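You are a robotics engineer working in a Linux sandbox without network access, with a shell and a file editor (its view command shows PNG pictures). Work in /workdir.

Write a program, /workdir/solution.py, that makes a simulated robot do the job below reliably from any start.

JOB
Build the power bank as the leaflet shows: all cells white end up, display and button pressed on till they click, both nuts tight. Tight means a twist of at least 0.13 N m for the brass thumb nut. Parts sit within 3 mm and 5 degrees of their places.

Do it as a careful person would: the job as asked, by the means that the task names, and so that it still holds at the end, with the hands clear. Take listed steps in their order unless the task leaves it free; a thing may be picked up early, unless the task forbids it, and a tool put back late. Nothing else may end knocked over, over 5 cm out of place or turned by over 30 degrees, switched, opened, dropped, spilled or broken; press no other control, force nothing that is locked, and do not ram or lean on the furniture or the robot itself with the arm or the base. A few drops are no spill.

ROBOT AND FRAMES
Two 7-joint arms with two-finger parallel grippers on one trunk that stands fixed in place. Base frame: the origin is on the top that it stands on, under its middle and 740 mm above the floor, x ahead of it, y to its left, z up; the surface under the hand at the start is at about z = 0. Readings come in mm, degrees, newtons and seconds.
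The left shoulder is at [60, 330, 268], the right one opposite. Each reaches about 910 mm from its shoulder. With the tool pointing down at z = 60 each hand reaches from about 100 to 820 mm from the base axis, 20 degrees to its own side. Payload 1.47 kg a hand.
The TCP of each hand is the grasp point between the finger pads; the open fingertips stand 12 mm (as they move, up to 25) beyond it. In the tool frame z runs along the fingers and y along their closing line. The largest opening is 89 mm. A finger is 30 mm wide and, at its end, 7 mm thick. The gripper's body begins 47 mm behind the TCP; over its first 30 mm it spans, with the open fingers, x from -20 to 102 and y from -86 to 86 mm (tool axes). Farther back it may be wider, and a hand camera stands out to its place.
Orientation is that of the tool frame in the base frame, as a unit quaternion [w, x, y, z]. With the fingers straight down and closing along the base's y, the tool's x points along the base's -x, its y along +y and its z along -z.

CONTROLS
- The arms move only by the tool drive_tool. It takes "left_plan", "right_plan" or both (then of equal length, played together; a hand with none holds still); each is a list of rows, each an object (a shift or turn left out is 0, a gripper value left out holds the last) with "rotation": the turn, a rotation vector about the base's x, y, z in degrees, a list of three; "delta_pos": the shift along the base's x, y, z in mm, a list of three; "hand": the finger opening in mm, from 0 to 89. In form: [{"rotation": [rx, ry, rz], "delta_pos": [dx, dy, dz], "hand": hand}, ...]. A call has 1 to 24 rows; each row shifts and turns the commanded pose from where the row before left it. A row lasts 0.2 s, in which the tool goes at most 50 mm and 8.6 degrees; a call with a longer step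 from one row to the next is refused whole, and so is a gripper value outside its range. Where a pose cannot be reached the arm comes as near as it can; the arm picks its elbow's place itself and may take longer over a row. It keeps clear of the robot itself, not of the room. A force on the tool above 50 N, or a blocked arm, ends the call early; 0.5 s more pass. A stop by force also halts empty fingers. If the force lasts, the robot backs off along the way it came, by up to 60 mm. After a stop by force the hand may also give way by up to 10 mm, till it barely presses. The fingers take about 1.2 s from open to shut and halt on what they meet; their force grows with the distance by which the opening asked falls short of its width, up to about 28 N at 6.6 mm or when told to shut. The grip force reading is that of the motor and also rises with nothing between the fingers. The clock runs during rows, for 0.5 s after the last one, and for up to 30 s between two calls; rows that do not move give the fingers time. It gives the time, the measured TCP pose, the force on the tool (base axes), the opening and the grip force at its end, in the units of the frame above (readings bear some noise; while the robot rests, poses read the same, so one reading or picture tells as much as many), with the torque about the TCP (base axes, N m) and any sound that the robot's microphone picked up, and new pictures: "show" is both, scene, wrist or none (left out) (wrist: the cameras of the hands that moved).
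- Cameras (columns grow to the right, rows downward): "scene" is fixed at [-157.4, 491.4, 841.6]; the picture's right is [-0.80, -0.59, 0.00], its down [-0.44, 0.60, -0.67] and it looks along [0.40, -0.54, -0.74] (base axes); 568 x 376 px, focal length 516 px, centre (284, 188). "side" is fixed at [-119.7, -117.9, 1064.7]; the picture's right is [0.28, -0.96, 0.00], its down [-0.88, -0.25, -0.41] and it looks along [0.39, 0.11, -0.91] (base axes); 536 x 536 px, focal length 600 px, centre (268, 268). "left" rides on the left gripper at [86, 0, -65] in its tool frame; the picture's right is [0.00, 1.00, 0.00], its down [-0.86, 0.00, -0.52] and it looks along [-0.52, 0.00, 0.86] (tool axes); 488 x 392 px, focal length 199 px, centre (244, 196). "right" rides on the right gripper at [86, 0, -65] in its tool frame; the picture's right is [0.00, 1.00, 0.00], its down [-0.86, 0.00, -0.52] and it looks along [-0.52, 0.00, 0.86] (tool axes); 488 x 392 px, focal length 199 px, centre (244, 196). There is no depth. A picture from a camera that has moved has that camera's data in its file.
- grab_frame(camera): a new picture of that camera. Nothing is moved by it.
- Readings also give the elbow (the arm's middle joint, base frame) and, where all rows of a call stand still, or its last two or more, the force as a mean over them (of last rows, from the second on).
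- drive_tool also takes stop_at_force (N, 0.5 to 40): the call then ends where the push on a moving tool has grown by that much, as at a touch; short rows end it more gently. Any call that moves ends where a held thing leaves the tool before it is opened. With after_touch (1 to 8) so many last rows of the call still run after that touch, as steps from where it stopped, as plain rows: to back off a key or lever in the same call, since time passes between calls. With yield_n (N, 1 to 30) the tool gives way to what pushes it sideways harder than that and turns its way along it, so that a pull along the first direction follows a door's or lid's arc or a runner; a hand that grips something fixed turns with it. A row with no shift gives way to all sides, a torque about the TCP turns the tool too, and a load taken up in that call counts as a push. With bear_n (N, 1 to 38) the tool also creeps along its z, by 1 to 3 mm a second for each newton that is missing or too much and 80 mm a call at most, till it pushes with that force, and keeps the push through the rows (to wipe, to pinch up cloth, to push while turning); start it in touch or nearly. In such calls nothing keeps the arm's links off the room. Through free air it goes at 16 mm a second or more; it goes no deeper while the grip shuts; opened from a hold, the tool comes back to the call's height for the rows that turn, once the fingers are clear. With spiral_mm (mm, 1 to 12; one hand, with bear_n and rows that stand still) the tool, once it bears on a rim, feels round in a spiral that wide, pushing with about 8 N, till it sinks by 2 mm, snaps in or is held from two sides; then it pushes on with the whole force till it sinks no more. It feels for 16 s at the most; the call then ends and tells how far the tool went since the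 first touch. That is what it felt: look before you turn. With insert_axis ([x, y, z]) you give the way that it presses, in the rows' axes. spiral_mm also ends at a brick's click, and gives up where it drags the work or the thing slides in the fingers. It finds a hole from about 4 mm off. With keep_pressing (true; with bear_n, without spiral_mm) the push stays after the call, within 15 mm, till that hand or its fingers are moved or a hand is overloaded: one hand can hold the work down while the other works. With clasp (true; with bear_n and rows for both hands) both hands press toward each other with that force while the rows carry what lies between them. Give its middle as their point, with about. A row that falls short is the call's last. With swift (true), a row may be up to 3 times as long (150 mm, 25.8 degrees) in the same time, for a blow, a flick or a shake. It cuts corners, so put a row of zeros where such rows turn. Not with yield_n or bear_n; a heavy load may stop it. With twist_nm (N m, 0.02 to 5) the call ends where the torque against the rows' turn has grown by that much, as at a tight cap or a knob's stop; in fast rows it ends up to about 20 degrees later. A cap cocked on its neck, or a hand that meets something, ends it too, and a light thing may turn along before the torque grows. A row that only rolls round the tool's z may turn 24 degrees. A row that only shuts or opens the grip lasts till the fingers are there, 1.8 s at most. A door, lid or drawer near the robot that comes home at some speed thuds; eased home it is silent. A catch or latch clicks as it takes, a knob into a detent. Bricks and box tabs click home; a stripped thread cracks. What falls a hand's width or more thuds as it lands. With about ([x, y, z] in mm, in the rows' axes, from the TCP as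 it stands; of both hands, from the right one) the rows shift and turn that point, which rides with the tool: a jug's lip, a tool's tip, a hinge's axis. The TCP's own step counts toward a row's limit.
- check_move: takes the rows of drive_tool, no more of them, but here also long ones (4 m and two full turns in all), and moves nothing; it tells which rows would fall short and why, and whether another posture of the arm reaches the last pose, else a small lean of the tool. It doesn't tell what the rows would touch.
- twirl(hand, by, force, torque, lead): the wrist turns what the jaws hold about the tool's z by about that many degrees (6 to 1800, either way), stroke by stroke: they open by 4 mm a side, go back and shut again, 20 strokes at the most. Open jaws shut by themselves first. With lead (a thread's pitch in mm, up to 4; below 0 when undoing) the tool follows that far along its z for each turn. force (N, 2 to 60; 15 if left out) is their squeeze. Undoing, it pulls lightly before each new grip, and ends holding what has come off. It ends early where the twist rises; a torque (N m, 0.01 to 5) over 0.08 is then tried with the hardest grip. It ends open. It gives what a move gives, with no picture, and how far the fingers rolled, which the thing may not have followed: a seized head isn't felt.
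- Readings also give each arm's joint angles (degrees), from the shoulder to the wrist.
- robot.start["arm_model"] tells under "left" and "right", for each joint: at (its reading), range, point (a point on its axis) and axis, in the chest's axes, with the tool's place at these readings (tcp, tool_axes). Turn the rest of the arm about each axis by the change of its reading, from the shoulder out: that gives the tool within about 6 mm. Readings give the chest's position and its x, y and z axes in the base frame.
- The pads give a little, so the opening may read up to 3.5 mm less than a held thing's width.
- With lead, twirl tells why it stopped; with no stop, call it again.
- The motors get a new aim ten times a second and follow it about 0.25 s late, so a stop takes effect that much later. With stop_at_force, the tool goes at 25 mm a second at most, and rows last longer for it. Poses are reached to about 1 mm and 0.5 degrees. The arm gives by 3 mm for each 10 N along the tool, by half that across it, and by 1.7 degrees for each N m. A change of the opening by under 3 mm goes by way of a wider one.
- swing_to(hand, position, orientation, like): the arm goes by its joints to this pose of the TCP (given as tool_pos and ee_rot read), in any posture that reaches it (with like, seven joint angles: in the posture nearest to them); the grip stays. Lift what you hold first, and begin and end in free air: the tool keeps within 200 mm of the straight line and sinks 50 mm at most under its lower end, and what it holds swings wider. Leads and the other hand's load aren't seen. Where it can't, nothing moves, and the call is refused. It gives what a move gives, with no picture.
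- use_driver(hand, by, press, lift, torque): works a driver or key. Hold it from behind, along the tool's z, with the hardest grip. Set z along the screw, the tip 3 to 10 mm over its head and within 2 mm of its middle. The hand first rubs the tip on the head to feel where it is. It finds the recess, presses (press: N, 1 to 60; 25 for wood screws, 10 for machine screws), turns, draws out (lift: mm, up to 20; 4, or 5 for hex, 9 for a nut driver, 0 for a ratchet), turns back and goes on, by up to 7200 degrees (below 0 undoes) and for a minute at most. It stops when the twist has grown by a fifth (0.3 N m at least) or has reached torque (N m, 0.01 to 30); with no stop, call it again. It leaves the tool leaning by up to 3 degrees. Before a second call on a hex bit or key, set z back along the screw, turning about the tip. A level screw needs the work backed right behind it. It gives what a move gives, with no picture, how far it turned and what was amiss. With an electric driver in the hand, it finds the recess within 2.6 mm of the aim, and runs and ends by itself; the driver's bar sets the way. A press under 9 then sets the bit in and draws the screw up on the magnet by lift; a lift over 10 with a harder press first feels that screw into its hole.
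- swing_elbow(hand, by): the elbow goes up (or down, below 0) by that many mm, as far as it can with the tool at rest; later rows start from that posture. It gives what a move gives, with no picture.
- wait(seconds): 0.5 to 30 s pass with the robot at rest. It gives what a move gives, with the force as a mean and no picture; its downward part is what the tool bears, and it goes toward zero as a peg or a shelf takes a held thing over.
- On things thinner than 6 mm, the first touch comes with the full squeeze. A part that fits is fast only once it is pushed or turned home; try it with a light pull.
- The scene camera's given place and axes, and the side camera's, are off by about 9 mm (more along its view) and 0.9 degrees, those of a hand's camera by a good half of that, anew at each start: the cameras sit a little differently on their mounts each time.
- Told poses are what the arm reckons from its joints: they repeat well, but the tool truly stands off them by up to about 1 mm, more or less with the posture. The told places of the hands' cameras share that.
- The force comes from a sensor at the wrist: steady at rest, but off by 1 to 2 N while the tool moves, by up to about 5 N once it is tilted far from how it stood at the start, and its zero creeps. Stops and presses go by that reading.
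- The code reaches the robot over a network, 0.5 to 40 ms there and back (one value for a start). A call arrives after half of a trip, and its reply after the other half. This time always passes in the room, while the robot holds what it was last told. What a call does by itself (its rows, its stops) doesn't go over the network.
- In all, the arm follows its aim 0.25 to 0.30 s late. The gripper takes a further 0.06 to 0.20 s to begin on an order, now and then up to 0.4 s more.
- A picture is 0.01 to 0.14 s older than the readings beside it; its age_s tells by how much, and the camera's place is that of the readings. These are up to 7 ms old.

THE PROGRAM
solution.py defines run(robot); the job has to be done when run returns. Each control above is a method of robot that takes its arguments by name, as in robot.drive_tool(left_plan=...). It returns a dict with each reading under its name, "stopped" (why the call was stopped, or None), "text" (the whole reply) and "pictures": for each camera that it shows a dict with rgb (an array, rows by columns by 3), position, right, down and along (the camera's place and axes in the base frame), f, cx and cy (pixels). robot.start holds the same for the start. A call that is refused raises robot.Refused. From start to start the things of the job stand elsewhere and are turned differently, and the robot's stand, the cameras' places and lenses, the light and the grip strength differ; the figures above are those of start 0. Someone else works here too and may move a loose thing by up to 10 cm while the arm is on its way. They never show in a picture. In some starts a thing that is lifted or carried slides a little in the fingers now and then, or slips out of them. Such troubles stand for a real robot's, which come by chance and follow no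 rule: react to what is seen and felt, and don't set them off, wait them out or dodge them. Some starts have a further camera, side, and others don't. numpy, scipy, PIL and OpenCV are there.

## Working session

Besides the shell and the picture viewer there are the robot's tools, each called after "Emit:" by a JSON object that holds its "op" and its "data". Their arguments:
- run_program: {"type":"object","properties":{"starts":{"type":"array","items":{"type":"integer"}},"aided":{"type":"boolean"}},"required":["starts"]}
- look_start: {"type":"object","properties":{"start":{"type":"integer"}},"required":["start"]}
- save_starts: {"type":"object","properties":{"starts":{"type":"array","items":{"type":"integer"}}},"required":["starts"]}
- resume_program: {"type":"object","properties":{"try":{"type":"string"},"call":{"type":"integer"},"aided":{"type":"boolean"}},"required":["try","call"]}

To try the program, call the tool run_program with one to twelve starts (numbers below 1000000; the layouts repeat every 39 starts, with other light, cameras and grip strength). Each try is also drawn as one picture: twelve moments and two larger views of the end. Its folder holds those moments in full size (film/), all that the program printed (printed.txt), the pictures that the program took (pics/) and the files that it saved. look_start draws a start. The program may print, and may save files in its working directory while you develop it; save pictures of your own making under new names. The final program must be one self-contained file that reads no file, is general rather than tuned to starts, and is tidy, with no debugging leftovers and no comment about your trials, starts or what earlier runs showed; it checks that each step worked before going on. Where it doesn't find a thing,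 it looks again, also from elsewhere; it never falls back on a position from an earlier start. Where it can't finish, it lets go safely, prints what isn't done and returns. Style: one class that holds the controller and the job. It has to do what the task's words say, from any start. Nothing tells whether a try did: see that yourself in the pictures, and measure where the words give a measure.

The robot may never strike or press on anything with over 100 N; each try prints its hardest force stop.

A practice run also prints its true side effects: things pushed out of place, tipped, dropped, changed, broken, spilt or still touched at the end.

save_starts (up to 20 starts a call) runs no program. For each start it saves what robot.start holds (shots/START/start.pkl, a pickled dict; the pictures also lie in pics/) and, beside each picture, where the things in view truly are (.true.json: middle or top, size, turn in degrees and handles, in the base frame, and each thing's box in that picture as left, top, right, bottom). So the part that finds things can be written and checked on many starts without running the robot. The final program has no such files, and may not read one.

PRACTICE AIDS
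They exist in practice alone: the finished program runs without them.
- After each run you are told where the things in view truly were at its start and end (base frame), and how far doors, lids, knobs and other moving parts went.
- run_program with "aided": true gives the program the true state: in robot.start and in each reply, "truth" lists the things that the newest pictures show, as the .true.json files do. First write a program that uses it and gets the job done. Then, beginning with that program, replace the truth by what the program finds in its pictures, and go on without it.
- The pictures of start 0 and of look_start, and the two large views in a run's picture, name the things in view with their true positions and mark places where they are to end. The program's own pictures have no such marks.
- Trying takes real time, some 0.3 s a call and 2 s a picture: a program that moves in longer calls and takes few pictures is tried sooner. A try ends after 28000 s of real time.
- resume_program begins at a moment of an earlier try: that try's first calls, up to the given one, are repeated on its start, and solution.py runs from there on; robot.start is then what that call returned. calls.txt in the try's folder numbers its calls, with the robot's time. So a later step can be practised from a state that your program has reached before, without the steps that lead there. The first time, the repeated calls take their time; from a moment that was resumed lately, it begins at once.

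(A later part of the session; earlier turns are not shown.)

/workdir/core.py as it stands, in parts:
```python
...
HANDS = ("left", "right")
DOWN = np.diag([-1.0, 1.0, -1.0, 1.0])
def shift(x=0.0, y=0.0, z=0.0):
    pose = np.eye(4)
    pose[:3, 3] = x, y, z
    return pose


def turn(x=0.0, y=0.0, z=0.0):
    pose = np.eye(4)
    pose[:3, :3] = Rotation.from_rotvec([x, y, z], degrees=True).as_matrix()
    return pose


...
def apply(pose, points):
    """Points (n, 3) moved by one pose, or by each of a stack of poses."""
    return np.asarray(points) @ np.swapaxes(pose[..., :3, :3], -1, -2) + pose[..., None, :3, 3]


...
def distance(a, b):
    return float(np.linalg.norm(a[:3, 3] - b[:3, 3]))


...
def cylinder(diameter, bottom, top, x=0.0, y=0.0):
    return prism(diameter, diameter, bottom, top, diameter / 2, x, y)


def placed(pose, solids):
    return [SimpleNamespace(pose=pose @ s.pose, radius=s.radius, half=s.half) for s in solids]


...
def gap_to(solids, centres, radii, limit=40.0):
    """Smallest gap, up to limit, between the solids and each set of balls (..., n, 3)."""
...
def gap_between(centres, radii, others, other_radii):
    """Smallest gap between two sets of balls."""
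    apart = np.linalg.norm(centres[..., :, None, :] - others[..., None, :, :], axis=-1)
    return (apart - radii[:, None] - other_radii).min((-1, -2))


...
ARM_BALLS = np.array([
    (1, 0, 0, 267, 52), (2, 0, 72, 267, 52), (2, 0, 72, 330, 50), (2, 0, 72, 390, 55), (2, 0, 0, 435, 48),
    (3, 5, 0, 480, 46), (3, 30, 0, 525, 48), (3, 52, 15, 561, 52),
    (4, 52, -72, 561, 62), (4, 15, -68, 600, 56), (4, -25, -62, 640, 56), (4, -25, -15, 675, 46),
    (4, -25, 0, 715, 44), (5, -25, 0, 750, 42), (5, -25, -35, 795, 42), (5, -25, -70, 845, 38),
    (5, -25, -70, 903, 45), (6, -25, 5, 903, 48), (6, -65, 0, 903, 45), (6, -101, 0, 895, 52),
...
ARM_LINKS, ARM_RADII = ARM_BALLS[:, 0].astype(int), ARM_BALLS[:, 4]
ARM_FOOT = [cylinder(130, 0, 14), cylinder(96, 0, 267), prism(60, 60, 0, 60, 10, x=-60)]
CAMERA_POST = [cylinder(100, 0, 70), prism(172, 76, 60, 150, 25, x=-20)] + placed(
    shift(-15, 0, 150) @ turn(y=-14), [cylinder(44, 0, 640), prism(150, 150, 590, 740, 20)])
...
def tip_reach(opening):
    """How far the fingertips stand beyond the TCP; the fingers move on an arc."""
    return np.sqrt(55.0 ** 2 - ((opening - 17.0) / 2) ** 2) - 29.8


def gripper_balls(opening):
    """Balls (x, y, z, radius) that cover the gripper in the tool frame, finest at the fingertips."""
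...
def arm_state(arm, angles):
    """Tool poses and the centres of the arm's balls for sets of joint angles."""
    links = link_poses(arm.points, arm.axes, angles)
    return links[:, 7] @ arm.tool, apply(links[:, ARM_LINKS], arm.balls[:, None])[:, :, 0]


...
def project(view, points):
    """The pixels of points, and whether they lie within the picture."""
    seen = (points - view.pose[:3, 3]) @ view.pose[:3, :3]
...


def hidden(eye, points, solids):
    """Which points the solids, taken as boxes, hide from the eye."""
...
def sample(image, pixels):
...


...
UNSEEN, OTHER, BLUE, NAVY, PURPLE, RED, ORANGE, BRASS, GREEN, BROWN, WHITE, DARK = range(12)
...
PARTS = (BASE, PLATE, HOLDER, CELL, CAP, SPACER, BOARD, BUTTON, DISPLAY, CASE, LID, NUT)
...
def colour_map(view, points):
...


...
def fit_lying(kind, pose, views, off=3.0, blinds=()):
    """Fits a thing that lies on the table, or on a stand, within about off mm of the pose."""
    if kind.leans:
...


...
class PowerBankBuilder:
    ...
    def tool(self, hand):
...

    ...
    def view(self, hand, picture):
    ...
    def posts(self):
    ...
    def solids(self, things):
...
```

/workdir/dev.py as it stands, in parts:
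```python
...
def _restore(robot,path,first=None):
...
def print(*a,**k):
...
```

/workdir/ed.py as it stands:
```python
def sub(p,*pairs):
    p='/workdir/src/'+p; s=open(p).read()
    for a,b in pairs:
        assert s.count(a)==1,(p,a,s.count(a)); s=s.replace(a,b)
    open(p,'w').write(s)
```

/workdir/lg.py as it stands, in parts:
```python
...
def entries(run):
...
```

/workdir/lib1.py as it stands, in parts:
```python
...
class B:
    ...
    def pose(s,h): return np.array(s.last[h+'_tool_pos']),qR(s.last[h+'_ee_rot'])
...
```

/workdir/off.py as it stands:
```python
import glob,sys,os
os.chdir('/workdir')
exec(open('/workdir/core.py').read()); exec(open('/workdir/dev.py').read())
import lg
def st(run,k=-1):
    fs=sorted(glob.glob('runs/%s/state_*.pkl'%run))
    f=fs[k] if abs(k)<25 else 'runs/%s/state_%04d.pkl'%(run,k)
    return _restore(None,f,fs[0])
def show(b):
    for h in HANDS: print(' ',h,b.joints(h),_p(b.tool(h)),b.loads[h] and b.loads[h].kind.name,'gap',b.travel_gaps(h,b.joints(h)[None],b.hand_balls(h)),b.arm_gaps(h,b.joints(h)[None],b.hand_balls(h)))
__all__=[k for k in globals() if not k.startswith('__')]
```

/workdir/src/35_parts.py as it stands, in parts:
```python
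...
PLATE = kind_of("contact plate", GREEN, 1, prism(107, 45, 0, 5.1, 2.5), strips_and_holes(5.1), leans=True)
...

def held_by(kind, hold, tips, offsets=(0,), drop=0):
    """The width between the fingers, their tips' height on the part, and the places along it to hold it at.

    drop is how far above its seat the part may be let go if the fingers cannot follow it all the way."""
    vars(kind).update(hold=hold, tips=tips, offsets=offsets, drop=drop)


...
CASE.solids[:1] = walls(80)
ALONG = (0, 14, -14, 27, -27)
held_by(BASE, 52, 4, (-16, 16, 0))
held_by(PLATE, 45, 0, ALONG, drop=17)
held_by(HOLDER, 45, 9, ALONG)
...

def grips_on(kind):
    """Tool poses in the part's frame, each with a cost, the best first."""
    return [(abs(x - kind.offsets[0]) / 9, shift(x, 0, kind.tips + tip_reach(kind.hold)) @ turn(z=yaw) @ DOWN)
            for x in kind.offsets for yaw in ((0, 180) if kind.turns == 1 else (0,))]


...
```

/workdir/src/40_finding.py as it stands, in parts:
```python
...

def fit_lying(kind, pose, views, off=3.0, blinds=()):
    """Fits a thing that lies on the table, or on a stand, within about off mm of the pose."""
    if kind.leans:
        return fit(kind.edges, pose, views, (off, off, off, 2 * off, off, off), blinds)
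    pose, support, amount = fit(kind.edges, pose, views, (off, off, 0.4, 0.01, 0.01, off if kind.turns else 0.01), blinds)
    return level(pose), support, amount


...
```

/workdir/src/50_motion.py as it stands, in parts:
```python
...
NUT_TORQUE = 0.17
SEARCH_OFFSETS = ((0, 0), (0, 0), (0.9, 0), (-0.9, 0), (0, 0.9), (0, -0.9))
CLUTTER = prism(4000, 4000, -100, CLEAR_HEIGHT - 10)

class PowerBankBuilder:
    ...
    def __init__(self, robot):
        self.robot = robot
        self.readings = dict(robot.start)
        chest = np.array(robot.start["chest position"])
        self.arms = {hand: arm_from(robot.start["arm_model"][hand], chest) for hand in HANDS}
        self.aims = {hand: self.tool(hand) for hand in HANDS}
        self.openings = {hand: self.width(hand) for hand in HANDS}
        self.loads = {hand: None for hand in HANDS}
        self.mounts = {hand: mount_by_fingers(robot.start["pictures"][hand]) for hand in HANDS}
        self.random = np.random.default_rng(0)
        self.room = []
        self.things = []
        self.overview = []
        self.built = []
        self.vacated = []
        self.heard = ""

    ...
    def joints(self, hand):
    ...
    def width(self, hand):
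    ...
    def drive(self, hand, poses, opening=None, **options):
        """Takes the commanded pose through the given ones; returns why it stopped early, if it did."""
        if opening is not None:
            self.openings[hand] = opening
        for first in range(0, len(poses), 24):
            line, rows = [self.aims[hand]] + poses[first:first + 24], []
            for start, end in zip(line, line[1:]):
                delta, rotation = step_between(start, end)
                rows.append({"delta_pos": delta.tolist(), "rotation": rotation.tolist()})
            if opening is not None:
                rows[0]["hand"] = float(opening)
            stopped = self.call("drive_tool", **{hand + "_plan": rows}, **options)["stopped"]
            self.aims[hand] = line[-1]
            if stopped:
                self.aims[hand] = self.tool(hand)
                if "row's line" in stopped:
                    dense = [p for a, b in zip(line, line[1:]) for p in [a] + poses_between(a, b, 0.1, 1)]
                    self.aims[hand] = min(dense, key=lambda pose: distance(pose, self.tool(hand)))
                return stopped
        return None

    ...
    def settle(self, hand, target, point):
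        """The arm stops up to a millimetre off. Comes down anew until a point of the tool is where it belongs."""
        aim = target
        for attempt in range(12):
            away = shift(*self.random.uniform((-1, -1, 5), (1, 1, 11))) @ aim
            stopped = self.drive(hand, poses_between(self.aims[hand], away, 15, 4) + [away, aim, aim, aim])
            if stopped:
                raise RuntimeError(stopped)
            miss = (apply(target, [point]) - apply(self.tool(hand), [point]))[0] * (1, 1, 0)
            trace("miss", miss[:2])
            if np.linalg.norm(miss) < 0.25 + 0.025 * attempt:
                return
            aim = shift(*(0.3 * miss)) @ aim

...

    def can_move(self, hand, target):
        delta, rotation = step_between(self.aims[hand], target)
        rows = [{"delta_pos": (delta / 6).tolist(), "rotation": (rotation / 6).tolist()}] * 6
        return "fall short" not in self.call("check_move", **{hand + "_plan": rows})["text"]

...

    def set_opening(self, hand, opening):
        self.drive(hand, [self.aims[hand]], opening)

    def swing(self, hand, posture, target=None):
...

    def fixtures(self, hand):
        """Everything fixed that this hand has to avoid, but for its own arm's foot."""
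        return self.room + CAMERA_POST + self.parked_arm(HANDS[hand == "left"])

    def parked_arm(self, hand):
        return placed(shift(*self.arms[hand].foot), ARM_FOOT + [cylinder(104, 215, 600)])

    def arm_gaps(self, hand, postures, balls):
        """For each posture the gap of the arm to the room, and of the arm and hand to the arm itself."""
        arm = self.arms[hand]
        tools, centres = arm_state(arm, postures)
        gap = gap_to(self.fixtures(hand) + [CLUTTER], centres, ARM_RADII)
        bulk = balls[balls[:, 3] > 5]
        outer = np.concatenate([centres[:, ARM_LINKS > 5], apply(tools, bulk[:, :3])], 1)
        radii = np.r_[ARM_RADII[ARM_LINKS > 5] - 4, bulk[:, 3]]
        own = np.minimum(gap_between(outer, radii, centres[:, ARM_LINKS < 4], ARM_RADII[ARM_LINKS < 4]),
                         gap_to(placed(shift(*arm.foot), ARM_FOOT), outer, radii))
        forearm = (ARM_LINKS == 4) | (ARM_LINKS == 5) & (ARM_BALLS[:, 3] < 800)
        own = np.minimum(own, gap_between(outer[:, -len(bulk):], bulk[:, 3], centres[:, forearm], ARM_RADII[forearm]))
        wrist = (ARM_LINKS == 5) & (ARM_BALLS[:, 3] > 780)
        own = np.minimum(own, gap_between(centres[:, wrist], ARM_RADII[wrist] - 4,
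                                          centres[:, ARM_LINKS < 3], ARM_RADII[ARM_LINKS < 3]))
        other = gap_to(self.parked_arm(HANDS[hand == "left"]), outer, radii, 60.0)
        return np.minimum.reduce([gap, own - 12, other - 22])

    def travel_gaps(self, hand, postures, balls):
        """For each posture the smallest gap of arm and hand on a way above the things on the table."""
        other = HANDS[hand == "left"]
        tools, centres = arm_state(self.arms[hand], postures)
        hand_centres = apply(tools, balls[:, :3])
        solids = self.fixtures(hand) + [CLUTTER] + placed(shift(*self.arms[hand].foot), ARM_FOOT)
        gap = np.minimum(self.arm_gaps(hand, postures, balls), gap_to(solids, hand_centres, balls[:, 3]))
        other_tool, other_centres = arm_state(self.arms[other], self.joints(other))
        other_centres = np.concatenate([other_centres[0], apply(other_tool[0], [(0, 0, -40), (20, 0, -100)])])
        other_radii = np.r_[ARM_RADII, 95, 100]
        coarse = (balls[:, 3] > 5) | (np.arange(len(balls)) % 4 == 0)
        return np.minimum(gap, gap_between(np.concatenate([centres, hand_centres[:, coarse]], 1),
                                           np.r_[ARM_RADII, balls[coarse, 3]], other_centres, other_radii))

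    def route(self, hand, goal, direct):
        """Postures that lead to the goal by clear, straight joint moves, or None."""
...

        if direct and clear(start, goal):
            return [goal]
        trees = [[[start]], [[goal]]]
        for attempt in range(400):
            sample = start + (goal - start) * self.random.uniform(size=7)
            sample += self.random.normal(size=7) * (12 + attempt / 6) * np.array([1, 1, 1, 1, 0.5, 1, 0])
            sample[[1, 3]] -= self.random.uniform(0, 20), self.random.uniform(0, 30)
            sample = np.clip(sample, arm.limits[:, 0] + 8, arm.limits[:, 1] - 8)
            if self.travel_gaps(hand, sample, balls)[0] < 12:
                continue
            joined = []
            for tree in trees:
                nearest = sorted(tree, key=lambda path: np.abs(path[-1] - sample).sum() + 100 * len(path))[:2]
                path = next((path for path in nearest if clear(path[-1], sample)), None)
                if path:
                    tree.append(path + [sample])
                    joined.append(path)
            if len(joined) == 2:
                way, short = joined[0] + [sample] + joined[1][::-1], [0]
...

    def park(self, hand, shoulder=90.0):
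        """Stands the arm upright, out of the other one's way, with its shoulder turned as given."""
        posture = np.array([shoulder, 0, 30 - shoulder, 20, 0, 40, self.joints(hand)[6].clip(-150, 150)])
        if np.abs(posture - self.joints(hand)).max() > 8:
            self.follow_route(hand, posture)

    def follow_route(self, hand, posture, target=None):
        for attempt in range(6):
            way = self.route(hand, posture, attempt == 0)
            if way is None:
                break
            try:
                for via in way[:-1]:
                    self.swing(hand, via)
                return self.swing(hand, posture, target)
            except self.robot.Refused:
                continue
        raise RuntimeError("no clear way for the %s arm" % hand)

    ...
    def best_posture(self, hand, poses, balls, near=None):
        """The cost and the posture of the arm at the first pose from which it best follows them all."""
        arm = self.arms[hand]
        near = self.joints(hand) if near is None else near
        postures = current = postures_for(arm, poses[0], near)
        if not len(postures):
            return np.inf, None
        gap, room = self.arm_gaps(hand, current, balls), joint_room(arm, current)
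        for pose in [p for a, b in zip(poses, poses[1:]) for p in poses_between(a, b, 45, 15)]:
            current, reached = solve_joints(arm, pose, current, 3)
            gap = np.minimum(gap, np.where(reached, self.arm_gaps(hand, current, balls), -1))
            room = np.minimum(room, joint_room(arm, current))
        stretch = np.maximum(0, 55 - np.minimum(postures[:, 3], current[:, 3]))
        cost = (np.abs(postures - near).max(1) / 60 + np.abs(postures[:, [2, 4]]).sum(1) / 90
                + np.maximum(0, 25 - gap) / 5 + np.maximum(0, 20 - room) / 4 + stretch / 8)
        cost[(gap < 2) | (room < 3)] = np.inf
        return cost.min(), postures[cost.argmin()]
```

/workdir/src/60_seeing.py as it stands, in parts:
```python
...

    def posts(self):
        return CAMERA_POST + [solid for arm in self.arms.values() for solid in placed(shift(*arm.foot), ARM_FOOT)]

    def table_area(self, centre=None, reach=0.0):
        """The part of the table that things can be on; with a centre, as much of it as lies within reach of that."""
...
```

```bash
cd /workdir; grep -v -e extra -e "assembly" runs/036_start2/trace.txt | cut -c1-330
```

```text
  plan right 3.6 21
  refit spacer (375.0 -298.5 -0.1 y0.3 t0.0) [-0.04 -0.05 -0.00|0.00 0.00 -0.00] 0.70/45
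  refit spacer (374.7 -298.6 -0.1 y0.3 t0.0) [-0.28 -0.11 0.03|0.00 0.00 0.00] 0.67/106
  grip 0.24 11.6 [0.1 0.4 0.1]
  load [0.22 0.02 0.02|0.00 0.21 0.00] now [0.53 0.02 -27.26|0.26 0.19 -0.07] 0.51/47
  load [0.05 0.04 -0.03|-0.01 0.01 -0.00] now [0.57 0.06 -27.30|0.25 0.20 -0.07] 0.63/47
# plain (0, 0) yaw -90
(0.0 0.2)  lower 103.5 103.57 [0.2 0.2 0.4]
  lower 103.5 103.67 [0.2 0.3 0.2]
   at [-0.06 -0.34 28.67] [ 47.16   0.06 103.67]
  load [0.01 -0.00 -0.00|-0.00 -0.01 -0.00] now [0.58 0.06 -27.30|0.25 0.19 -0.07] 0.61/47
# bear (1.2, 0) yaw -90
(-0.1 0.6)(-0.2 -0.6)(-0.1 -0.5)(0.1 0.3)(0.2 0.5)(0.2 0.0)  lower 103.5 103.12 [0.3 0.7 0.4]
   at [ 0.31  0.81 28.12] [ 48.31  -0.31 103.12]
  load [0.02 -0.01 -0.00|-0.00 -0.01 -0.00] now [0.60 0.06 -27.30|0.25 0.19 -0.07] 0.59/47
# bear (0, 1.2) yaw -90
(0.1 -0.3)(0.4 0.1)(0.0 0.3)  lower 103.5 107.14 [ 0.2 -0.1  0.6]
   -> None {'right_ft_force': [-0.9, 0.1, 3.7], 'right_mean force': [-1.33, -0.51, 4.4], 'right_ft_torque': [-0.1, 0.1, 0.01], 'right_grasp_force': 28.2} dt 2.2
   text: []
   at [-1.32 -0.29 31.74] [ 47.21   1.32 106.74]
  load [-0.02 0.01 0.00|-0.00 -0.00 -0.00] now [0.58 0.06 -27.30|0.24 0.19 -0.07] 0.58/47
# bear (-1.2, 0) yaw -90
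(0.1 0.6)(0.2 0.7)(0.1 0.3)(-0.6 0.0)(0.0 -0.2)  lower 103.5 106.83 [0.4 0.2 0.3]
   -> None {'right_ft_force': [-0.5, -1.9, 4.6], 'right_mean force': [-0.48, -2.04, 4.89], 'right_ft_torque': [-0.16, 0.06, 0.01], 'right_grasp_force': 28.3} dt 2.2
   text: []
   at [-0.47 -1.55 31.63] [ 45.95   0.47 106.63]
  load [0.03 -0.02 -0.00|0.01 0.01 0.00] now [0.61 0.04 -27.30|0.25 0.19 -0.07] 0.60/47
# bear (0, -1.2) yaw -90
(0.7 0.2)(0.6 -0.1)(0.8 -0.2)(-0.5 0.3)(0.3 0.3)(-0.0 0.2)  lower 103.5 103.96 [0.4 0.3 0.1]
   at [ 1.06  0.14 28.96] [ 47.64  -1.06 103.96]
  load [0.02 0.01 -0.01|-0.00 0.00 -0.00] now [0.63 0.05 -27.31|0.24 0.19 -0.07] 0.59/47
# yield (1.2, 0) yaw -90
(0.4 0.6)(0.1 0.4)(0.2 0.6)(0.3 -0.3)(0.3 -0.2)(0.1 0.4)  lower 103.5 106.44 [0.  0.7 0.7]
   -> None {'right_ft_force': [-0.1, 0.5, 0.3], 'right_mean force': [0.05, 0.54, 0.32], 'right_ft_torque': [-0.07, -0.01, 0.02], 'right_grasp_force': 27.8} dt 2.6
   text: []
   at [ 0.37  0.55 13.54] [48.05 -0.37 88.54]
  load [-0.01 0.02 0.01|0.00 0.01 0.00] now [0.62 0.07 -27.30|0.25 0.20 -0.07] 0.59/47
# yield (0, -1.2) yaw -90
(-0.1 0.5)(0.1 0.1)  lower 103.5 103.07 [ 0.3  0.2 -0.1]
   at [ 1.12  0.22 28.07] [ 47.72  -1.12 103.07]
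  load [-0.02 0.02 0.00|-0.00 -0.01 -0.00] now [0.60 0.09 -27.30|0.24 0.19 -0.07] 0.61/46
# yield (-2, 0) yaw -90
(0.4 0.2)(-0.1 0.4)(0.1 0.1)  lower 103.5 107.56 [0.1 0.  0.2]
   -> None {'right_ft_force': [0.1, 0.1, 0.0], 'right_mean force': [-0.05, -0.55, 1.53], 'right_ft_torque': [-0.07, -0.02, 0.02], 'right_grasp_force': 27.5} dt 2.6
   text: []
   at [-0.01 -0.56 20.06] [46.94  0.01 95.06]
  load [-0.02 -0.01 0.01|0.00 0.00 0.00] now [0.58 0.09 -27.30|0.25 0.20 -0.07] 0.61/46
# spiral (1.2, 0) yaw -90
(0.9 0.6)(0.4 0.1)(0.2 0.2)  lower 103.5 103.79 [0.2 0.1 0.2]
   at [ 0.17  0.87 28.79] [ 48.37  -0.17 103.79]
  load [0.02 -0.04 -0.01|0.00 0.01 0.00] now [0.60 0.04 -27.30|0.25 0.20 -0.07] 0.63/47
# spiral (0, -1.5) yaw -90
(0.2 -0.0)  lower 103.5 106.73 [0.1 0.1 0.5]
  STOP 609 drive_tool stopped in row 3 (right hand): it sank and bears again, or is held from two sides; the commanded pose is now the measured one
   -> stopped in row 3 (right hand): it sank and bears again, or is held from two sides; the commanded pose is now the measured one {'right_ft_force': [-0.7, 0.8, 0.3], 'right_mean force': [0.33, -0.07, 3.01], 'right_ft_torque': [-0.06, 0.1, 0.01], 'right_grasp_force': 28.1} dt 16.7
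   text: ['the right tool went since the first touch: [-2.2, -7.8, 0.7]', 'stopped in row 3 (right hand): it sank and bears again, or is held from two sides; the commanded pose is now the measured one']
   at [3.62 7.47 0.13] [54.97 -3.62 75.13]
  load [0.05 -0.00 -0.01|-0.00 -0.02 -0.00] now [0.65 0.04 -27.32|0.25 0.18 -0.07] 0.58/47
# spiral (-2, 0) yaw -90
(-0.5 -0.4)(-0.2 -0.1)  lower 103.5 106.11 [0.2 0.  0.4]
  STOP 617 drive_tool stopped in row 3 (right hand): it sank and bears again, or is held from two sides; the commanded pose is now the measured one
   -> stopped in row 3 (right hand): it sank and bears again, or is held from two sides; the commanded pose is now the measured one {'right_ft_force': [0.4, 0.1, 0.6], 'right_mean force': [0.52, -0.44, 2.56], 'right_ft_torque': [-0.09, 0.01, 0.01], 'right_grasp_force': 28.0} dt 10.3
   text: ['the right tool went since the first touch: [1.2, -4.0, -31.3]', 'stopped in row 3 (right hand): it sank and bears again, or is held from two sides; the commanded pose is now the measured one']
   at [-1.49  2.12 -0.28] [49.62  1.49 74.72]
  load [-0.06 0.02 0.02|0.00 0.03 0.00] now [0.59 0.06 -27.29|0.25 0.21 -0.07] 0.57/47
# spiral (0, 2.5) yaw -90
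(0.6 -0.7)(0.1 -0.2)  lower 103.5 104.98 [ 0.5 -0.1  0.3]
  STOP 625 drive_tool stopped in row 3 (right hand): it sank and bears again, or is held from two sides; the commanded pose is now the measured one
   -> stopped in row 3 (right hand): it sank and bears again, or is held from two sides; the commanded pose is now the measured one {'right_ft_force': [0.1, 0.5, 0.7], 'right_mean force': [0.2, -0.46, 1.5], 'right_ft_torque': [-0.09, -0.02, 0.01], 'right_grasp_force': 27.7} dt 6.4
   text: ['the right tool went since the first touch: [0.0, -1.5, -30.2]', 'stopped in row 3 (right hand): it sank and bears again, or is held from two sides; the commanded pose is now the measured one']
   at [-2.86  1.11 -0.32] [48.61  2.86 74.68]
  load [0.05 -0.01 -0.02|0.00 -0.01 0.00] now [0.65 0.05 -27.31|0.25 0.20 -0.07] 0.60/47
# spiral (3, 0) yaw -90
(0.2 -0.2)  lower 103.5 108.35 [0.3 0.  0.4]
  STOP 632 drive_tool stopped in row 3 (right hand): it sank and bears again, or is held from two sides; the commanded pose is now the measured one
   -> stopped in row 3 (right hand): it sank and bears again, or is held from two sides; the commanded pose is now the measured one {'right_ft_force': [0.3, -0.1, 1.0], 'right_mean force': [0.9, 0.14, 1.7], 'right_ft_torque': [-0.06, 0.03, 0.01], 'right_grasp_force': 28.1} dt 7.3
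   text: ['the right tool went since the first touch: [2.4, -1.7, -33.5]', 'stopped in row 3 (right hand): it sank and bears again, or is held from two sides; the commanded pose is now the measured one']
   at [-2.66  3.89 -0.45] [51.39  2.66 74.55]
  load [1.69 -0.03 -1.50|-0.02 0.16 -0.00] now [2.33 0.03 -28.82|0.23 0.36 -0.06] 0.68/46
  SLID 0.56 0.68
# plain (0, 0) yaw -90
(-0.3 -0.2)(0.0 0.1)  lower 103.5 102.79 [0.1 0.  0.3]
  lower 103.5 104.09 [0.2 0.2 0.1]
   at [ 0.05 -0.5  29.09] [ 47.    -0.05 104.09]
```

```bash
cd /workdir; export OMP_NUM_THREADS=1; for s in 0 1 2 3 4 7 8 9 10 11 12; do echo "s$s $(grep -v extra runs/034_start$s/trace.txt | grep -A8 -e "--- contact" | grep -e refit -e grip -e STOP | tail -n +2 | cut -c1-90 | tr '\n' ' ')"; done; python3 - <<'E'
from off import *
ims=[]
for s in (10,3,8,0):
    es=[e for e in lg.entries('runs/034_start%d'%s) if e['tag']=='plate']
    for e in es[:2]:
        im=cv2.imread(e['file']); ims.append(cv2.resize(im[40:300,114:374],None,fx=1.5,fy=1.5,interpolation=cv2.INTER_CUBIC))
    es=[e for e in lg.entries('runs/034_start%d'%s) if e['tag']=='holder']
cv2.imwrite('v/a.png',np.vstack([np.hstack(ims[0::2]),np.hstack(ims[1::2])]))
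E
```

```text
s0   refit plate (206.4 -165.0 8.5 y97.8 t0.6) [0.04 -0.38 0.85|-0.77 1.03 -0.07] 0.74/569   grip -4.38 44.8 [0.2 0.3 0.6] 
s1   refit plate (179.3 -112.4 4.9 y70.5 t10.7) [-1.07 -0.39 1.79|-1.50 0.21 -0.06] 0.73/563   grip -0.7 44.8 [-0.7  0.8  3.1] 
s2   refit plate (254.4 -538.0 8.1 y101.1 t0.3) [-0.18 -0.06 0.16|0.37 0.00 0.09] 0.80/564   grip -3.14 44.9 [0.1 0.3 0.5] 
s3   refit plate (250.5 -205.4 8.1 y90.6 t0.2) [-0.89 -0.36 1.61|-0.36 0.03 -0.03] 0.77/557   grip -3.39 44.8 [0.  0.1 0.5] 
s4   refit plate (260.2 -157.3 7.7 y92.1 t0.2) [-0.32 -0.11 0.83|-0.03 -0.00 0.03] 0.73/560   grip -4.13 44.8 [0.  0.3 0.3] 
s7   refit plate (250.3 -398.3 7.7 y67.1 t0.6) [0.04 -0.37 0.43|-0.25 0.35 -0.01] 0.70/563   grip -4.02 44.9 [-0.1  0.1  0.5] 
s8   refit plate (154.8 -177.8 0.6 y79.6 t0.5) [-0.31 0.64 -0.93|1.16 0.35 -0.11] 0.85/544   grip -0.79 44.7 [-1.3  1.6  4.8] 
s9   refit plate (242.4 -222.5 7.0 y100.6 t12.3) [-0.89 -0.00 1.39|-0.49 -0.22 0.02] 0.81/547   grip -0.57 44.9 [0.1 0.9 2.3] 
s10   refit plate (198.7 -143.1 8.4 y113.4 t0.2) [-0.81 0.00 1.21|0.08 -0.18 0.05] 0.80/560   STOP 142 drive_tool stopped in row 1 (left hand): the force on the tool passed its limit   grip -1.53 44.7 [-0.2 -0.3  0.8] 
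s11   refit plate (197.3 -111.0 -0.1 y95.1 t0.3) [-0.65 0.02 1.42|0.16 -0.22 0.05] 0.79/559   grip -1.23 44.9 [ 2.1 -0.7  2.8] 
s12   refit plate (316.6 -194.9 0.4 y94.6 t0.7) [0.12 -0.12 -1.20|-0.87 -1.28 -0.11] 0.77/555   grip -1.12 44.7 [0.4 1.6 4.5] 
```

View /workdir/v/a.png

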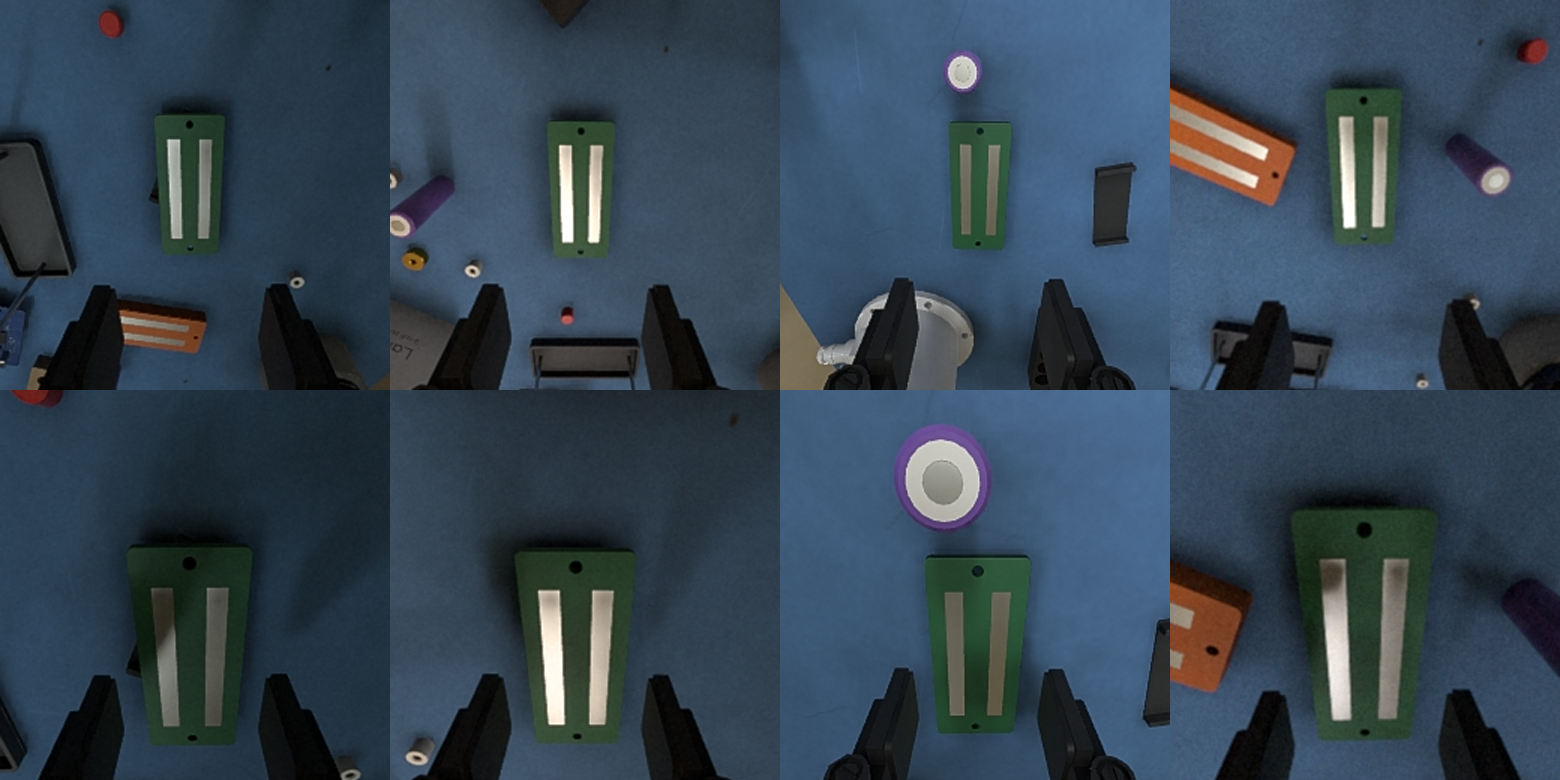

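```bash
cd /workdir; export OMP_NUM_THREADS=1; python3 - <<'E'
from off import *
np.set_printoptions(suppress=True,precision=0,linewidth=170)
n=0
for f in glob.glob('runs/03[56]*/swings.txt'):
  for l in open(f):
    p=l.split(); a=np.array(p[2:],float); d=a[14:21]-a[7:14]; n+=1
    if not np.abs(d[:6]).max()<12: print(p[0],p[1],a[:7],a[7:14],d)
print(n)
b=st('034_start0',0); balls=gripper_balls(89)
for P in [(150,14,10,6,0,40,0),(150,15,0,10,0,40,0),(140,12,20,5,0,30,0),(135,12,30,5,0,20,0)]:
  for h in HANDS:
    T,c=arm_state(b.arms[h],np.array(P,float)); print(P,h,T[0,:3,3],'post',gap_to(CAMERA_POST,c,ARM_RADII,200.),'room',gap_to(b.room,c,ARM_RADII,200.))
  print(c[0].round()[[1,3,7,8,10,12,16]].tolist())
arm=b.arms['right']; print(arm.tool[:3,3],arm.limits.T)
E
```

```text
13 right [  26.    8.   28.   65. -102.   49.   63.] [  18.   -4.   40.   68. -131.  -18.   82.] [  6.  -1.  -8.   4.  12.   1. -12.]
15 right [ -16.  -22.   58.  132. -158.  -61.   59.] [-15. -59.  52. 120. -59. -67.  66.] [ 30.  25.  -4.   5.  -6.  26. -23.]
16 right [ 15. -34.  48. 125. -65. -41.  43.] [-21. -30.  51. 150.  14. -16.  75.] [nan nan nan nan nan nan nan]
24 right [ -1.  -6.  63.  78. -42.  80. -51.] [ 32.  26.  28.  55. -36. -44. -72.] [ 36.   4. -76.  -6.  20.  -7.  31.]
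43 right [ -12.  -36.   44.  120. -108.  -36.  -24.] [-15. -58.  22. 141. -92.  21. -53.] [ 32.   8. -12.  -1. -11.  19.  -2.]
53 right [ 84.  -5.   3. 126.   0.  59.  18.] [ 95.   2. -24. 124.  10.  52.  18.] [-20.  -0.  20.   0.  -1.  -0.   0.]
75 right [  36.  -13.   33.   93. -104.  -40.   17.] [ 29. -16.  31. 121. -14. -20.  96.] [-63. -26.  25. -14. -48. -25.  78.]
77 right [  64.   15.    4.   99.   -1.   66. -120.] [  75.   -4.    3.   34.   -6.   52. -120.] [-15.  -0.  11.   0.   4.  -0.  -1.]
86 right [ 24. -22.  31. 127.  11. 101.  45.] [  74.    2.   -0.  122.    0.   56. -114.] [-12.   0.  13.  -0.  -1.   0.   0.]
496 left [ 76.   1. -50.  19.   4.  41.  65.] [ 90.   0. -60.  20.   0.  40.  65.] [-15.   1.  10.  -1.   6.   0.  -1.]
511 left [ 74.   1. -50.  18.   7.  41.  64.] [ 90.   0. -60.  20.   0.  40.  64.] [-15.   1.  10.  -2.   6.   1.  -1.]
92
(150, 14, 10, 6, 0, 40, 0) left [-246.  180. 1078.] post [85.] room [200.]
(150, 14, 10, 6, 0, 40, 0) right [-246. -181. 1078.] post [86.] room [47.]
[[24.0, -393.0, 267.0], [-2.0, -378.0, 386.0], [-54.0, -292.0, 541.0], [-24.0, -210.0, 537.0], [17.0, -231.0, 638.0], [-28.0, -278.0, 711.0], [-60.0, -183.0, 885.0]]
(150, 15, 0, 10, 0, 40, 0) left [-280.  134. 1054.] post [63.] room [200.]
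(150, 15, 0, 10, 0, 40, 0) right [-280. -134. 1054.] post [64.] room [47.]
[[24.0, -393.0, 267.0], [-3.0, -377.0, 386.0], [-57.0, -280.0, 538.0], [-13.0, -205.0, 538.0], [13.0, -232.0, 642.0], [-45.0, -269.0, 710.0], [-79.0, -169.0, 880.0]]
(140, 12, 20, 5, 0, 30, 0) left [-159.  184. 1119.] post [104.] room [200.]
(140, 12, 20, 5, 0, 30, 0) right [-159. -184. 1119.] post [104.] room [55.]
[[14.0, -385.0, 267.0], [-6.0, -369.0, 387.0], [-40.0, -288.0, 546.0], [-10.0, -207.0, 539.0], [38.0, -228.0, 637.0], [-2.0, -273.0, 713.0], [-22.0, -177.0, 888.0]]
(135, 12, 30, 5, 0, 20, 0) left [-111.  188. 1138.] post [98.] room [200.]
(135, 12, 30, 5, 0, 20, 0) right [-111. -188. 1138.] post [98.] room [59.]
[[9.0, -381.0, 267.0], [-9.0, -363.0, 387.0], [-37.0, -289.0, 547.0], [-14.0, -205.0, 538.0], [38.0, -220.0, 635.0], [4.0, -266.0, 713.0], [-20.0, -168.0, 886.0]]
[ -41. -330. 1150.] [[-175. -116. -175.   -3. -175.  -95. -175.]
 [ 175.  118.  175.  181.  175.  178.  175.]]
```

```bash
cd /workdir; export OMP_NUM_THREADS=1; cat > nb.py <<'E'
from off import *
import collections
R=collections.defaultdict(list); A=[]
for run in ['034_start3','034_start11','034_start8','034_start12','034_start9']:
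    fs=sorted(glob.glob('runs/%s/state_*.pkl'%run)); ns=[int(f[-8:-4]) for f in fs]; es=lg.entries('runs/'+run)
    for k in range(len(fs)-1):
        b=_restore(None,fs[k]); nx=_restore(None,fs[k+1]); keep=[t for t in b.things if any(t.kind is u.kind and distance(t.pose,u.pose)<1 for u in nx.things)]
        for e in [e for e in es if ns[k]<e['n']<=ns[k+1]][:3]:
            v=lg.view(globals(),e,b.posts())
            for t in keep:
                if t.kind in PARTS and np.linalg.norm((t.pose-v.tool)[:2,3])<170:
                    blinds=b.solids(o for o in b.things+b.built if o is not t)
                    _,s,n=fit_lying(t.kind,t.pose,[v],1.5,blinds)
                    d=shift(30,25)@t.pose@turn(z=10); _,s2,n2=fit_lying(t.kind,d,[v],1.5,blinds)
                    def blue(P):
                        pts=apply(P,t.kind.edges['point']*(0.9,0.9,1)); pts=pts[~hidden(v.pose[:3,3],pts,blinds)]
                        if not len(pts): return 0,0
                        c=colour_map(v,pts[None])[0]; c=c[c!=UNSEEN]; return (c==BLUE).mean() if len(c) else 0,len(c)/len(t.kind.edges)
                    R[t.kind.name].append((s,n,s2,n2,*blue(t.pose),*blue(d),int(run[9:]),e['n']))
np.set_printoptions(precision=2)
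for k,r in R.items():
    r=np.array(r); m=r[:,5]>0.4; m2=r[:,7]>0.4
    print(k,len(r),m.sum(),'support',np.percentile(r[m,0],[0,3,10,50]),'blue',np.percentile(r[m,4],[50,90,97,100]),'| decoy support',np.percentile(r[m2,2],[50,90]),'blue',np.percentile(r[m2,6],[10,30,50]))
    print('   ',[x[[0,4,8,9]].round(2).tolist() for x in r[m&(r[:,0]<0.33)&(r[:,4]>0.15)]][:8])
E
time python3 nb.py
```

```text
spacer 74 64 support [0.55 0.57 0.65 0.76] blue [0.   0.04 0.11 0.23] | decoy support [0.05 0.1 ] blue [0.74 1.   1.  ]
    []
thumb nut 71 55 support [0.48 0.64 0.69 0.78] blue [0.01 0.06 0.07 0.12] | decoy support [0.05 0.1 ] blue [1. 1. 1.]
    []
cell holder 6 3 support [0.78 0.79 0.81 0.91] blue [0.   0.07 0.08 0.09] | decoy support [0.08 0.09] blue [0.7  0.73 0.75]
    []
button 28 26 support [0.45 0.5  0.55 0.66] blue [0.   0.   0.02 0.03] | decoy support [0.15 0.21] blue [0.9  0.98 1.  ]
    []
cell 202 171 support [0.45 0.53 0.56 0.66] blue [0.   0.01 0.1  0.16] | decoy support [0.12 0.2 ] blue [0.   0.23 0.86]
    []
control board 66 58 support [0.47 0.55 0.6  0.68] blue [0.05 0.13 0.23 0.29] | decoy support [0.13 0.19] blue [0.68 0.73 0.78]
    []
cell cap 7 6 support [0.7  0.71 0.74 0.81] blue [0. 0. 0. 0.] | decoy support [0.09 0.16] blue [0.61 0.63 0.71]
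    []
lid 26 24 support [0.61 0.62 0.66 0.78] blue [0.   0.02 0.02 0.03] | decoy support [0.12 0.18] blue [0.51 0.54 0.59]
    []
case 35 22 support [0.07 0.08 0.15 0.8 ] blue [0.   0.2  0.49 0.68] | decoy support [0.12 0.16] blue [0.03 0.12 0.24]
    [[0.09, 0.68, 3.0, 272.0], [0.09, 0.21, 3.0, 484.0], [0.07, 0.38, 3.0, 501.0]]
display 28 24 support [0.49 0.5  0.6  0.72] blue [0.   0.02 0.03 0.04] | decoy support [0.1  0.11] blue [0.72 1.   1.  ]
    []
real	0m47.624s
user	0m45.654s
sys	0m1.482s
```

```bash
cd /workdir; rm -rf src_v2; cp -r src src_v2; python3 - <<'E'
from ed import sub
sub('35_parts.py',
('''def held_by(kind, hold, tips, offsets=(0,), drop=0):
    """The width between the fingers, their tips' height on the part, and the places along it to hold it at.

    drop is how far above its seat the part may be let go if the fingers cannot follow it all the way."""''',
'''def held_by(kind, hold, tips, offsets=(0,), drop=0):
    """The width between the fingers, their tips' height on the part, and the places along it to hold it at.

    drop is how far above its seat the part may be let go if the fingers cannot follow it all the way."""'''),
('held_by(PLATE, 45, 0, ALONG, drop=17)','held_by(PLATE, 45, 0.5, ALONG, drop=17)'),
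('ALONG = (0, 14, -14, 27, -27)','ALONG = (0, 14, -14, 27, -27, 38, -38)'),
('''def grips_on(kind):
    """Tool poses in the part's frame, each with a cost, the best first."""
    return [(abs(x - kind.offsets[0]) / 9, shift(x, 0, kind.tips + tip_reach(kind.hold)) @ turn(z=yaw) @ DOWN)
            for x in kind.offsets for yaw in ((0, 180) if kind.turns == 1 else (0,))]
''','''def grips_on(kind, slanting):
    """Tool poses in the part's frame, each with a cost, the best first.

    A slanting hand holds with the lower corner of its fingers; it gets to places that an upright one cannot."""
    slants = {0: 0, 20: 1.5, 35: 2.5, -20: 3} if slanting and not kind.leans else {0: 0}
    return sorted(((cost + abs(x - kind.offsets[0]) / 9,
                    shift(x, 0, kind.tips + abs(slant) / 20) @ turn(z=yaw) @ DOWN @ turn(y=slant)
                    @ shift(10 * np.sign(slant), 0, -tip_reach(kind.hold)))
                   for slant, cost in slants.items() for x in kind.offsets
                   for yaw in ((0, 180) if kind.turns == 1 else (0,))), key=lambda grip: grip[0])
'''))
sub('40_finding.py',
('''def fit_lying(kind''','''def share_seen(thing, view, blinds):
    """How much of a thing lies in the picture and is not hidden."""
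    points = apply(thing.pose, thing.kind.edges["point"])
    return (project(view, points)[1] & ~hidden(view.pose[:3, 3], points, view.blinds + blinds)).mean()


def fit_lying(kind'''))
sub('50_motion.py',
('''SEARCH_OFFSETS = ((0, 0), (0, 0), (0.9, 0), (-0.9, 0), (0, 0.9), (0, -0.9))
''','''ATTEMPTS = 10
EASY_COST = 8.0
SEARCH_OFFSETS = ((0, 0), (0, 0), (2, 0), (-2, 0), (0, 1.5), (0, -1.5))
PARKED = np.array([150, 14, 10, 8, 0, 40, 0.0])
VIA_RANGE = np.array([(-165, -40, -95, 40, -165, -80, -165), (165, 35, 95, 170, 165, 150, 165)])
'''),
('''        self.openings = {hand: self.width(hand) for hand in HANDS}
''','''        self.parked = {hand: arm_state(self.arms[hand], PARKED)[1][0] for hand in HANDS}
'''),
('''        if opening is not None:
            self.openings[hand] = opening
''',''),
('''        for attempt in range(12):
            away''','''        for attempt in range(6):
            away'''),
('0.25 + 0.025 * attempt','0.3 + 0.06 * attempt'),
('''    def can_move(self''','''    def ease_down(self, hand, force):
        """Presses down for a second while the hand gives way sideways, so that chamfers centre what it holds."""
        stopped = self.drive(hand, [self.aims[hand]] * 5, bear_n=force, yield_n=1)
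        self.aims[hand] = self.tool(hand)
        if stopped:
            raise RuntimeError(stopped)

    def can_move(self'''),
('''    def set_opening(self, hand, opening):
        self.drive(hand, [self.aims[hand]], opening)
''','''    def set_opening(self, hand, opening, **options):
        self.drive(hand, [self.aims[hand]], opening, **options)
'''),
('''    def fixtures(self, hand):
        """Everything fixed that this hand has to avoid, but for its own arm's foot."""
        return self.room + CAMERA_POST + self.parked_arm(HANDS[hand == "left"])

    def parked_arm(self, hand):
        return placed(shift(*self.arms[hand].foot), ARM_FOOT + [cylinder(104, 215, 600)])

    def arm_gaps(self, hand, postures, balls):
        """For each posture the gap of the arm to the room, and of the arm and hand to the arm itself."""
        arm = self.arms[hand]
        tools, centres = arm_state(arm, postures)
        gap = gap_to(self.fixtures(hand) + [CLUTTER], centres, ARM_RADII)
''','''    def foot(self, hand):
        return placed(shift(*self.arms[hand].foot), ARM_FOOT)

    def posts(self):
        return CAMERA_POST + self.foot("left") + self.foot("right")

    def arm_gaps(self, hand, postures, balls):
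        """For each posture the gap of the arm to the room, and of arm and hand to the arm itself and the parked one."""
        other = HANDS[hand == "left"]
        tools, centres = arm_state(self.arms[hand], postures)
        gap = gap_to(self.room + CAMERA_POST + [CLUTTER], centres, ARM_RADII)
'''),
('''                         gap_to(placed(shift(*arm.foot), ARM_FOOT), outer, radii))
        forearm = (ARM_LINKS == 4) | (ARM_LINKS == 5) & (ARM_BALLS[:, 3] < 800)
        own = np.minimum(own, gap_between(outer[:, -len(bulk):], bulk[:, 3], centres[:, forearm], ARM_RADII[forearm]))
''','''                         gap_to(self.foot(hand), outer, radii, 60.0)) - 7
        forearm = (ARM_LINKS == 4) | (ARM_LINKS == 5) & (ARM_BALLS[:, 3] < 800)
        own = np.minimum(own, gap_between(outer[:, -len(bulk):], bulk[:, 3], centres[:, forearm], ARM_RADII[forearm]))
'''),
('''        other = gap_to(self.parked_arm(HANDS[hand == "left"]), outer, radii, 60.0)
        return np.minimum.reduce([gap, own - 12, other - 22])
''','''        outer, radii = np.concatenate([centres[:, ARM_LINKS < 6], outer], 1), np.r_[ARM_RADII[ARM_LINKS < 6], radii]
        apart = np.minimum(gap_to(self.foot(other), outer, radii, 60.0),
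                           gap_between(outer, radii, self.parked[other], ARM_RADII))
        return np.minimum.reduce([gap, own - 12, apart - 22])
'''),
('''        solids = self.fixtures(hand) + [CLUTTER] + placed(shift(*self.arms[hand].foot), ARM_FOOT)
''','''        solids = self.room + self.posts() + [CLUTTER]
'''),
('''            sample = np.clip(sample, arm.limits[:, 0] + 8, arm.limits[:, 1] - 8)
            if self.travel_gaps(hand, sample, balls)[0] < 12:
                continue
''','''            sample = np.clip(sample, *VIA_RANGE)
            if sample[5] < -10 and abs(sample[4]) < 90 or self.travel_gaps(hand, sample, balls)[0] < 12:
                continue
'''),
('''    def park(self, hand, shoulder=90.0):
        """Stands the arm upright, out of the other one's way, with its shoulder turned as given."""
        posture = np.array([shoulder, 0, 30 - shoulder, 20, 0, 40, self.joints(hand)[6].clip(-150, 150)])
        if np.abs(posture - self.joints(hand)).max() > 8:
            self.follow_route(hand, posture)
''','''    def park(self, hand):
        """Stands the arm upright, out of the other one's way."""
        if np.abs(PARKED - self.joints(hand))[:6].max() > 20:
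            self.follow_route(hand, np.r_[PARKED[:6], self.joints(hand)[6].clip(-150, 150)])
'''),
('''        for attempt in range(6):
            way = self.route(hand, posture, attempt == 0)
            if way is None:
                break
            try:
                for via in way[:-1]:
                    self.swing(hand, via)
                return self.swing(hand, posture, target)
            except self.robot.Refused:
                continue
''','''        """Swings along a route, and plans anew where the robot refuses a move or takes another posture than asked."""
        direct = True
        for _ in range(8):
            way = self.route(hand, posture, direct)
            if way is None:
                break
            try:
                for via in way[:-1]:
                    self.swing(hand, via)
                    if np.abs(self.joints(hand) - via).max() > 15:
                        break
                else:
                    return self.swing(hand, posture, target)
            except self.robot.Refused:
                direct = False
'''),
('''                + np.maximum(0, 25 - gap) / 5 + np.maximum(0, 20 - room) / 4 + stretch / 8)
''','''                + np.maximum(0, 25 - gap) / 5 + np.maximum(0, 20 - room) / 4 + stretch / 8
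                + 4 * (np.abs(postures[:, 4]) > 75))
'''),
('''        near = self.joints(hand) if near is None else near
''','''        near = self.joints(hand) if near is None else near
        if near[3] < 20:
            near = np.r_[30, 0, 0, 100, 0, 90, near[6]]
'''))
sub('60_seeing.py',
('''    def posts(self):
        return CAMERA_POST + [solid for arm in self.arms.values() for solid in placed(shift(*arm.foot), ARM_FOOT)]

''',''))
E
grep -n "def best_posture" -A24 src/50_motion.py | head -30
```

```text
256:    def best_posture(self, hand, poses, balls, near=None):
257-        """The cost and the posture of the arm at the first pose from which it best follows them all."""
258-        arm = self.arms[hand]
259-        near = self.joints(hand) if near is None else near
260-        if near[3] < 20:
261-            near = np.r_[30, 0, 0, 100, 0, 90, near[6]]
262-        postures = current = postures_for(arm, poses[0], near)
263-        if not len(postures):
264-            return np.inf, None
265-        gap, room = self.arm_gaps(hand, current, balls), joint_room(arm, current)
266-        for pose in [p for a, b in zip(poses, poses[1:]) for p in poses_between(a, b, 45, 15)]:
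267-            current, reached = solve_joints(arm, pose, current, 3)
268-            gap = np.minimum(gap, np.where(reached, self.arm_gaps(hand, current, balls), -1))
269-            room = np.minimum(room, joint_room(arm, current))
270-        stretch = np.maximum(0, 55 - np.minimum(postures[:, 3], current[:, 3]))
271-        cost = (np.abs(postures - near).max(1) / 60 + np.abs(postures[:, [2, 4]]).sum(1) / 90
272-                + np.maximum(0, 25 - gap) / 5 + np.maximum(0, 20 - room) / 4 + stretch / 8
273-                + 4 * (np.abs(postures[:, 4]) > 75))
274-        cost[(gap < 2) | (room < 3)] = np.inf
275-        return cost.min(), postures[cost.argmin()]
276-
```

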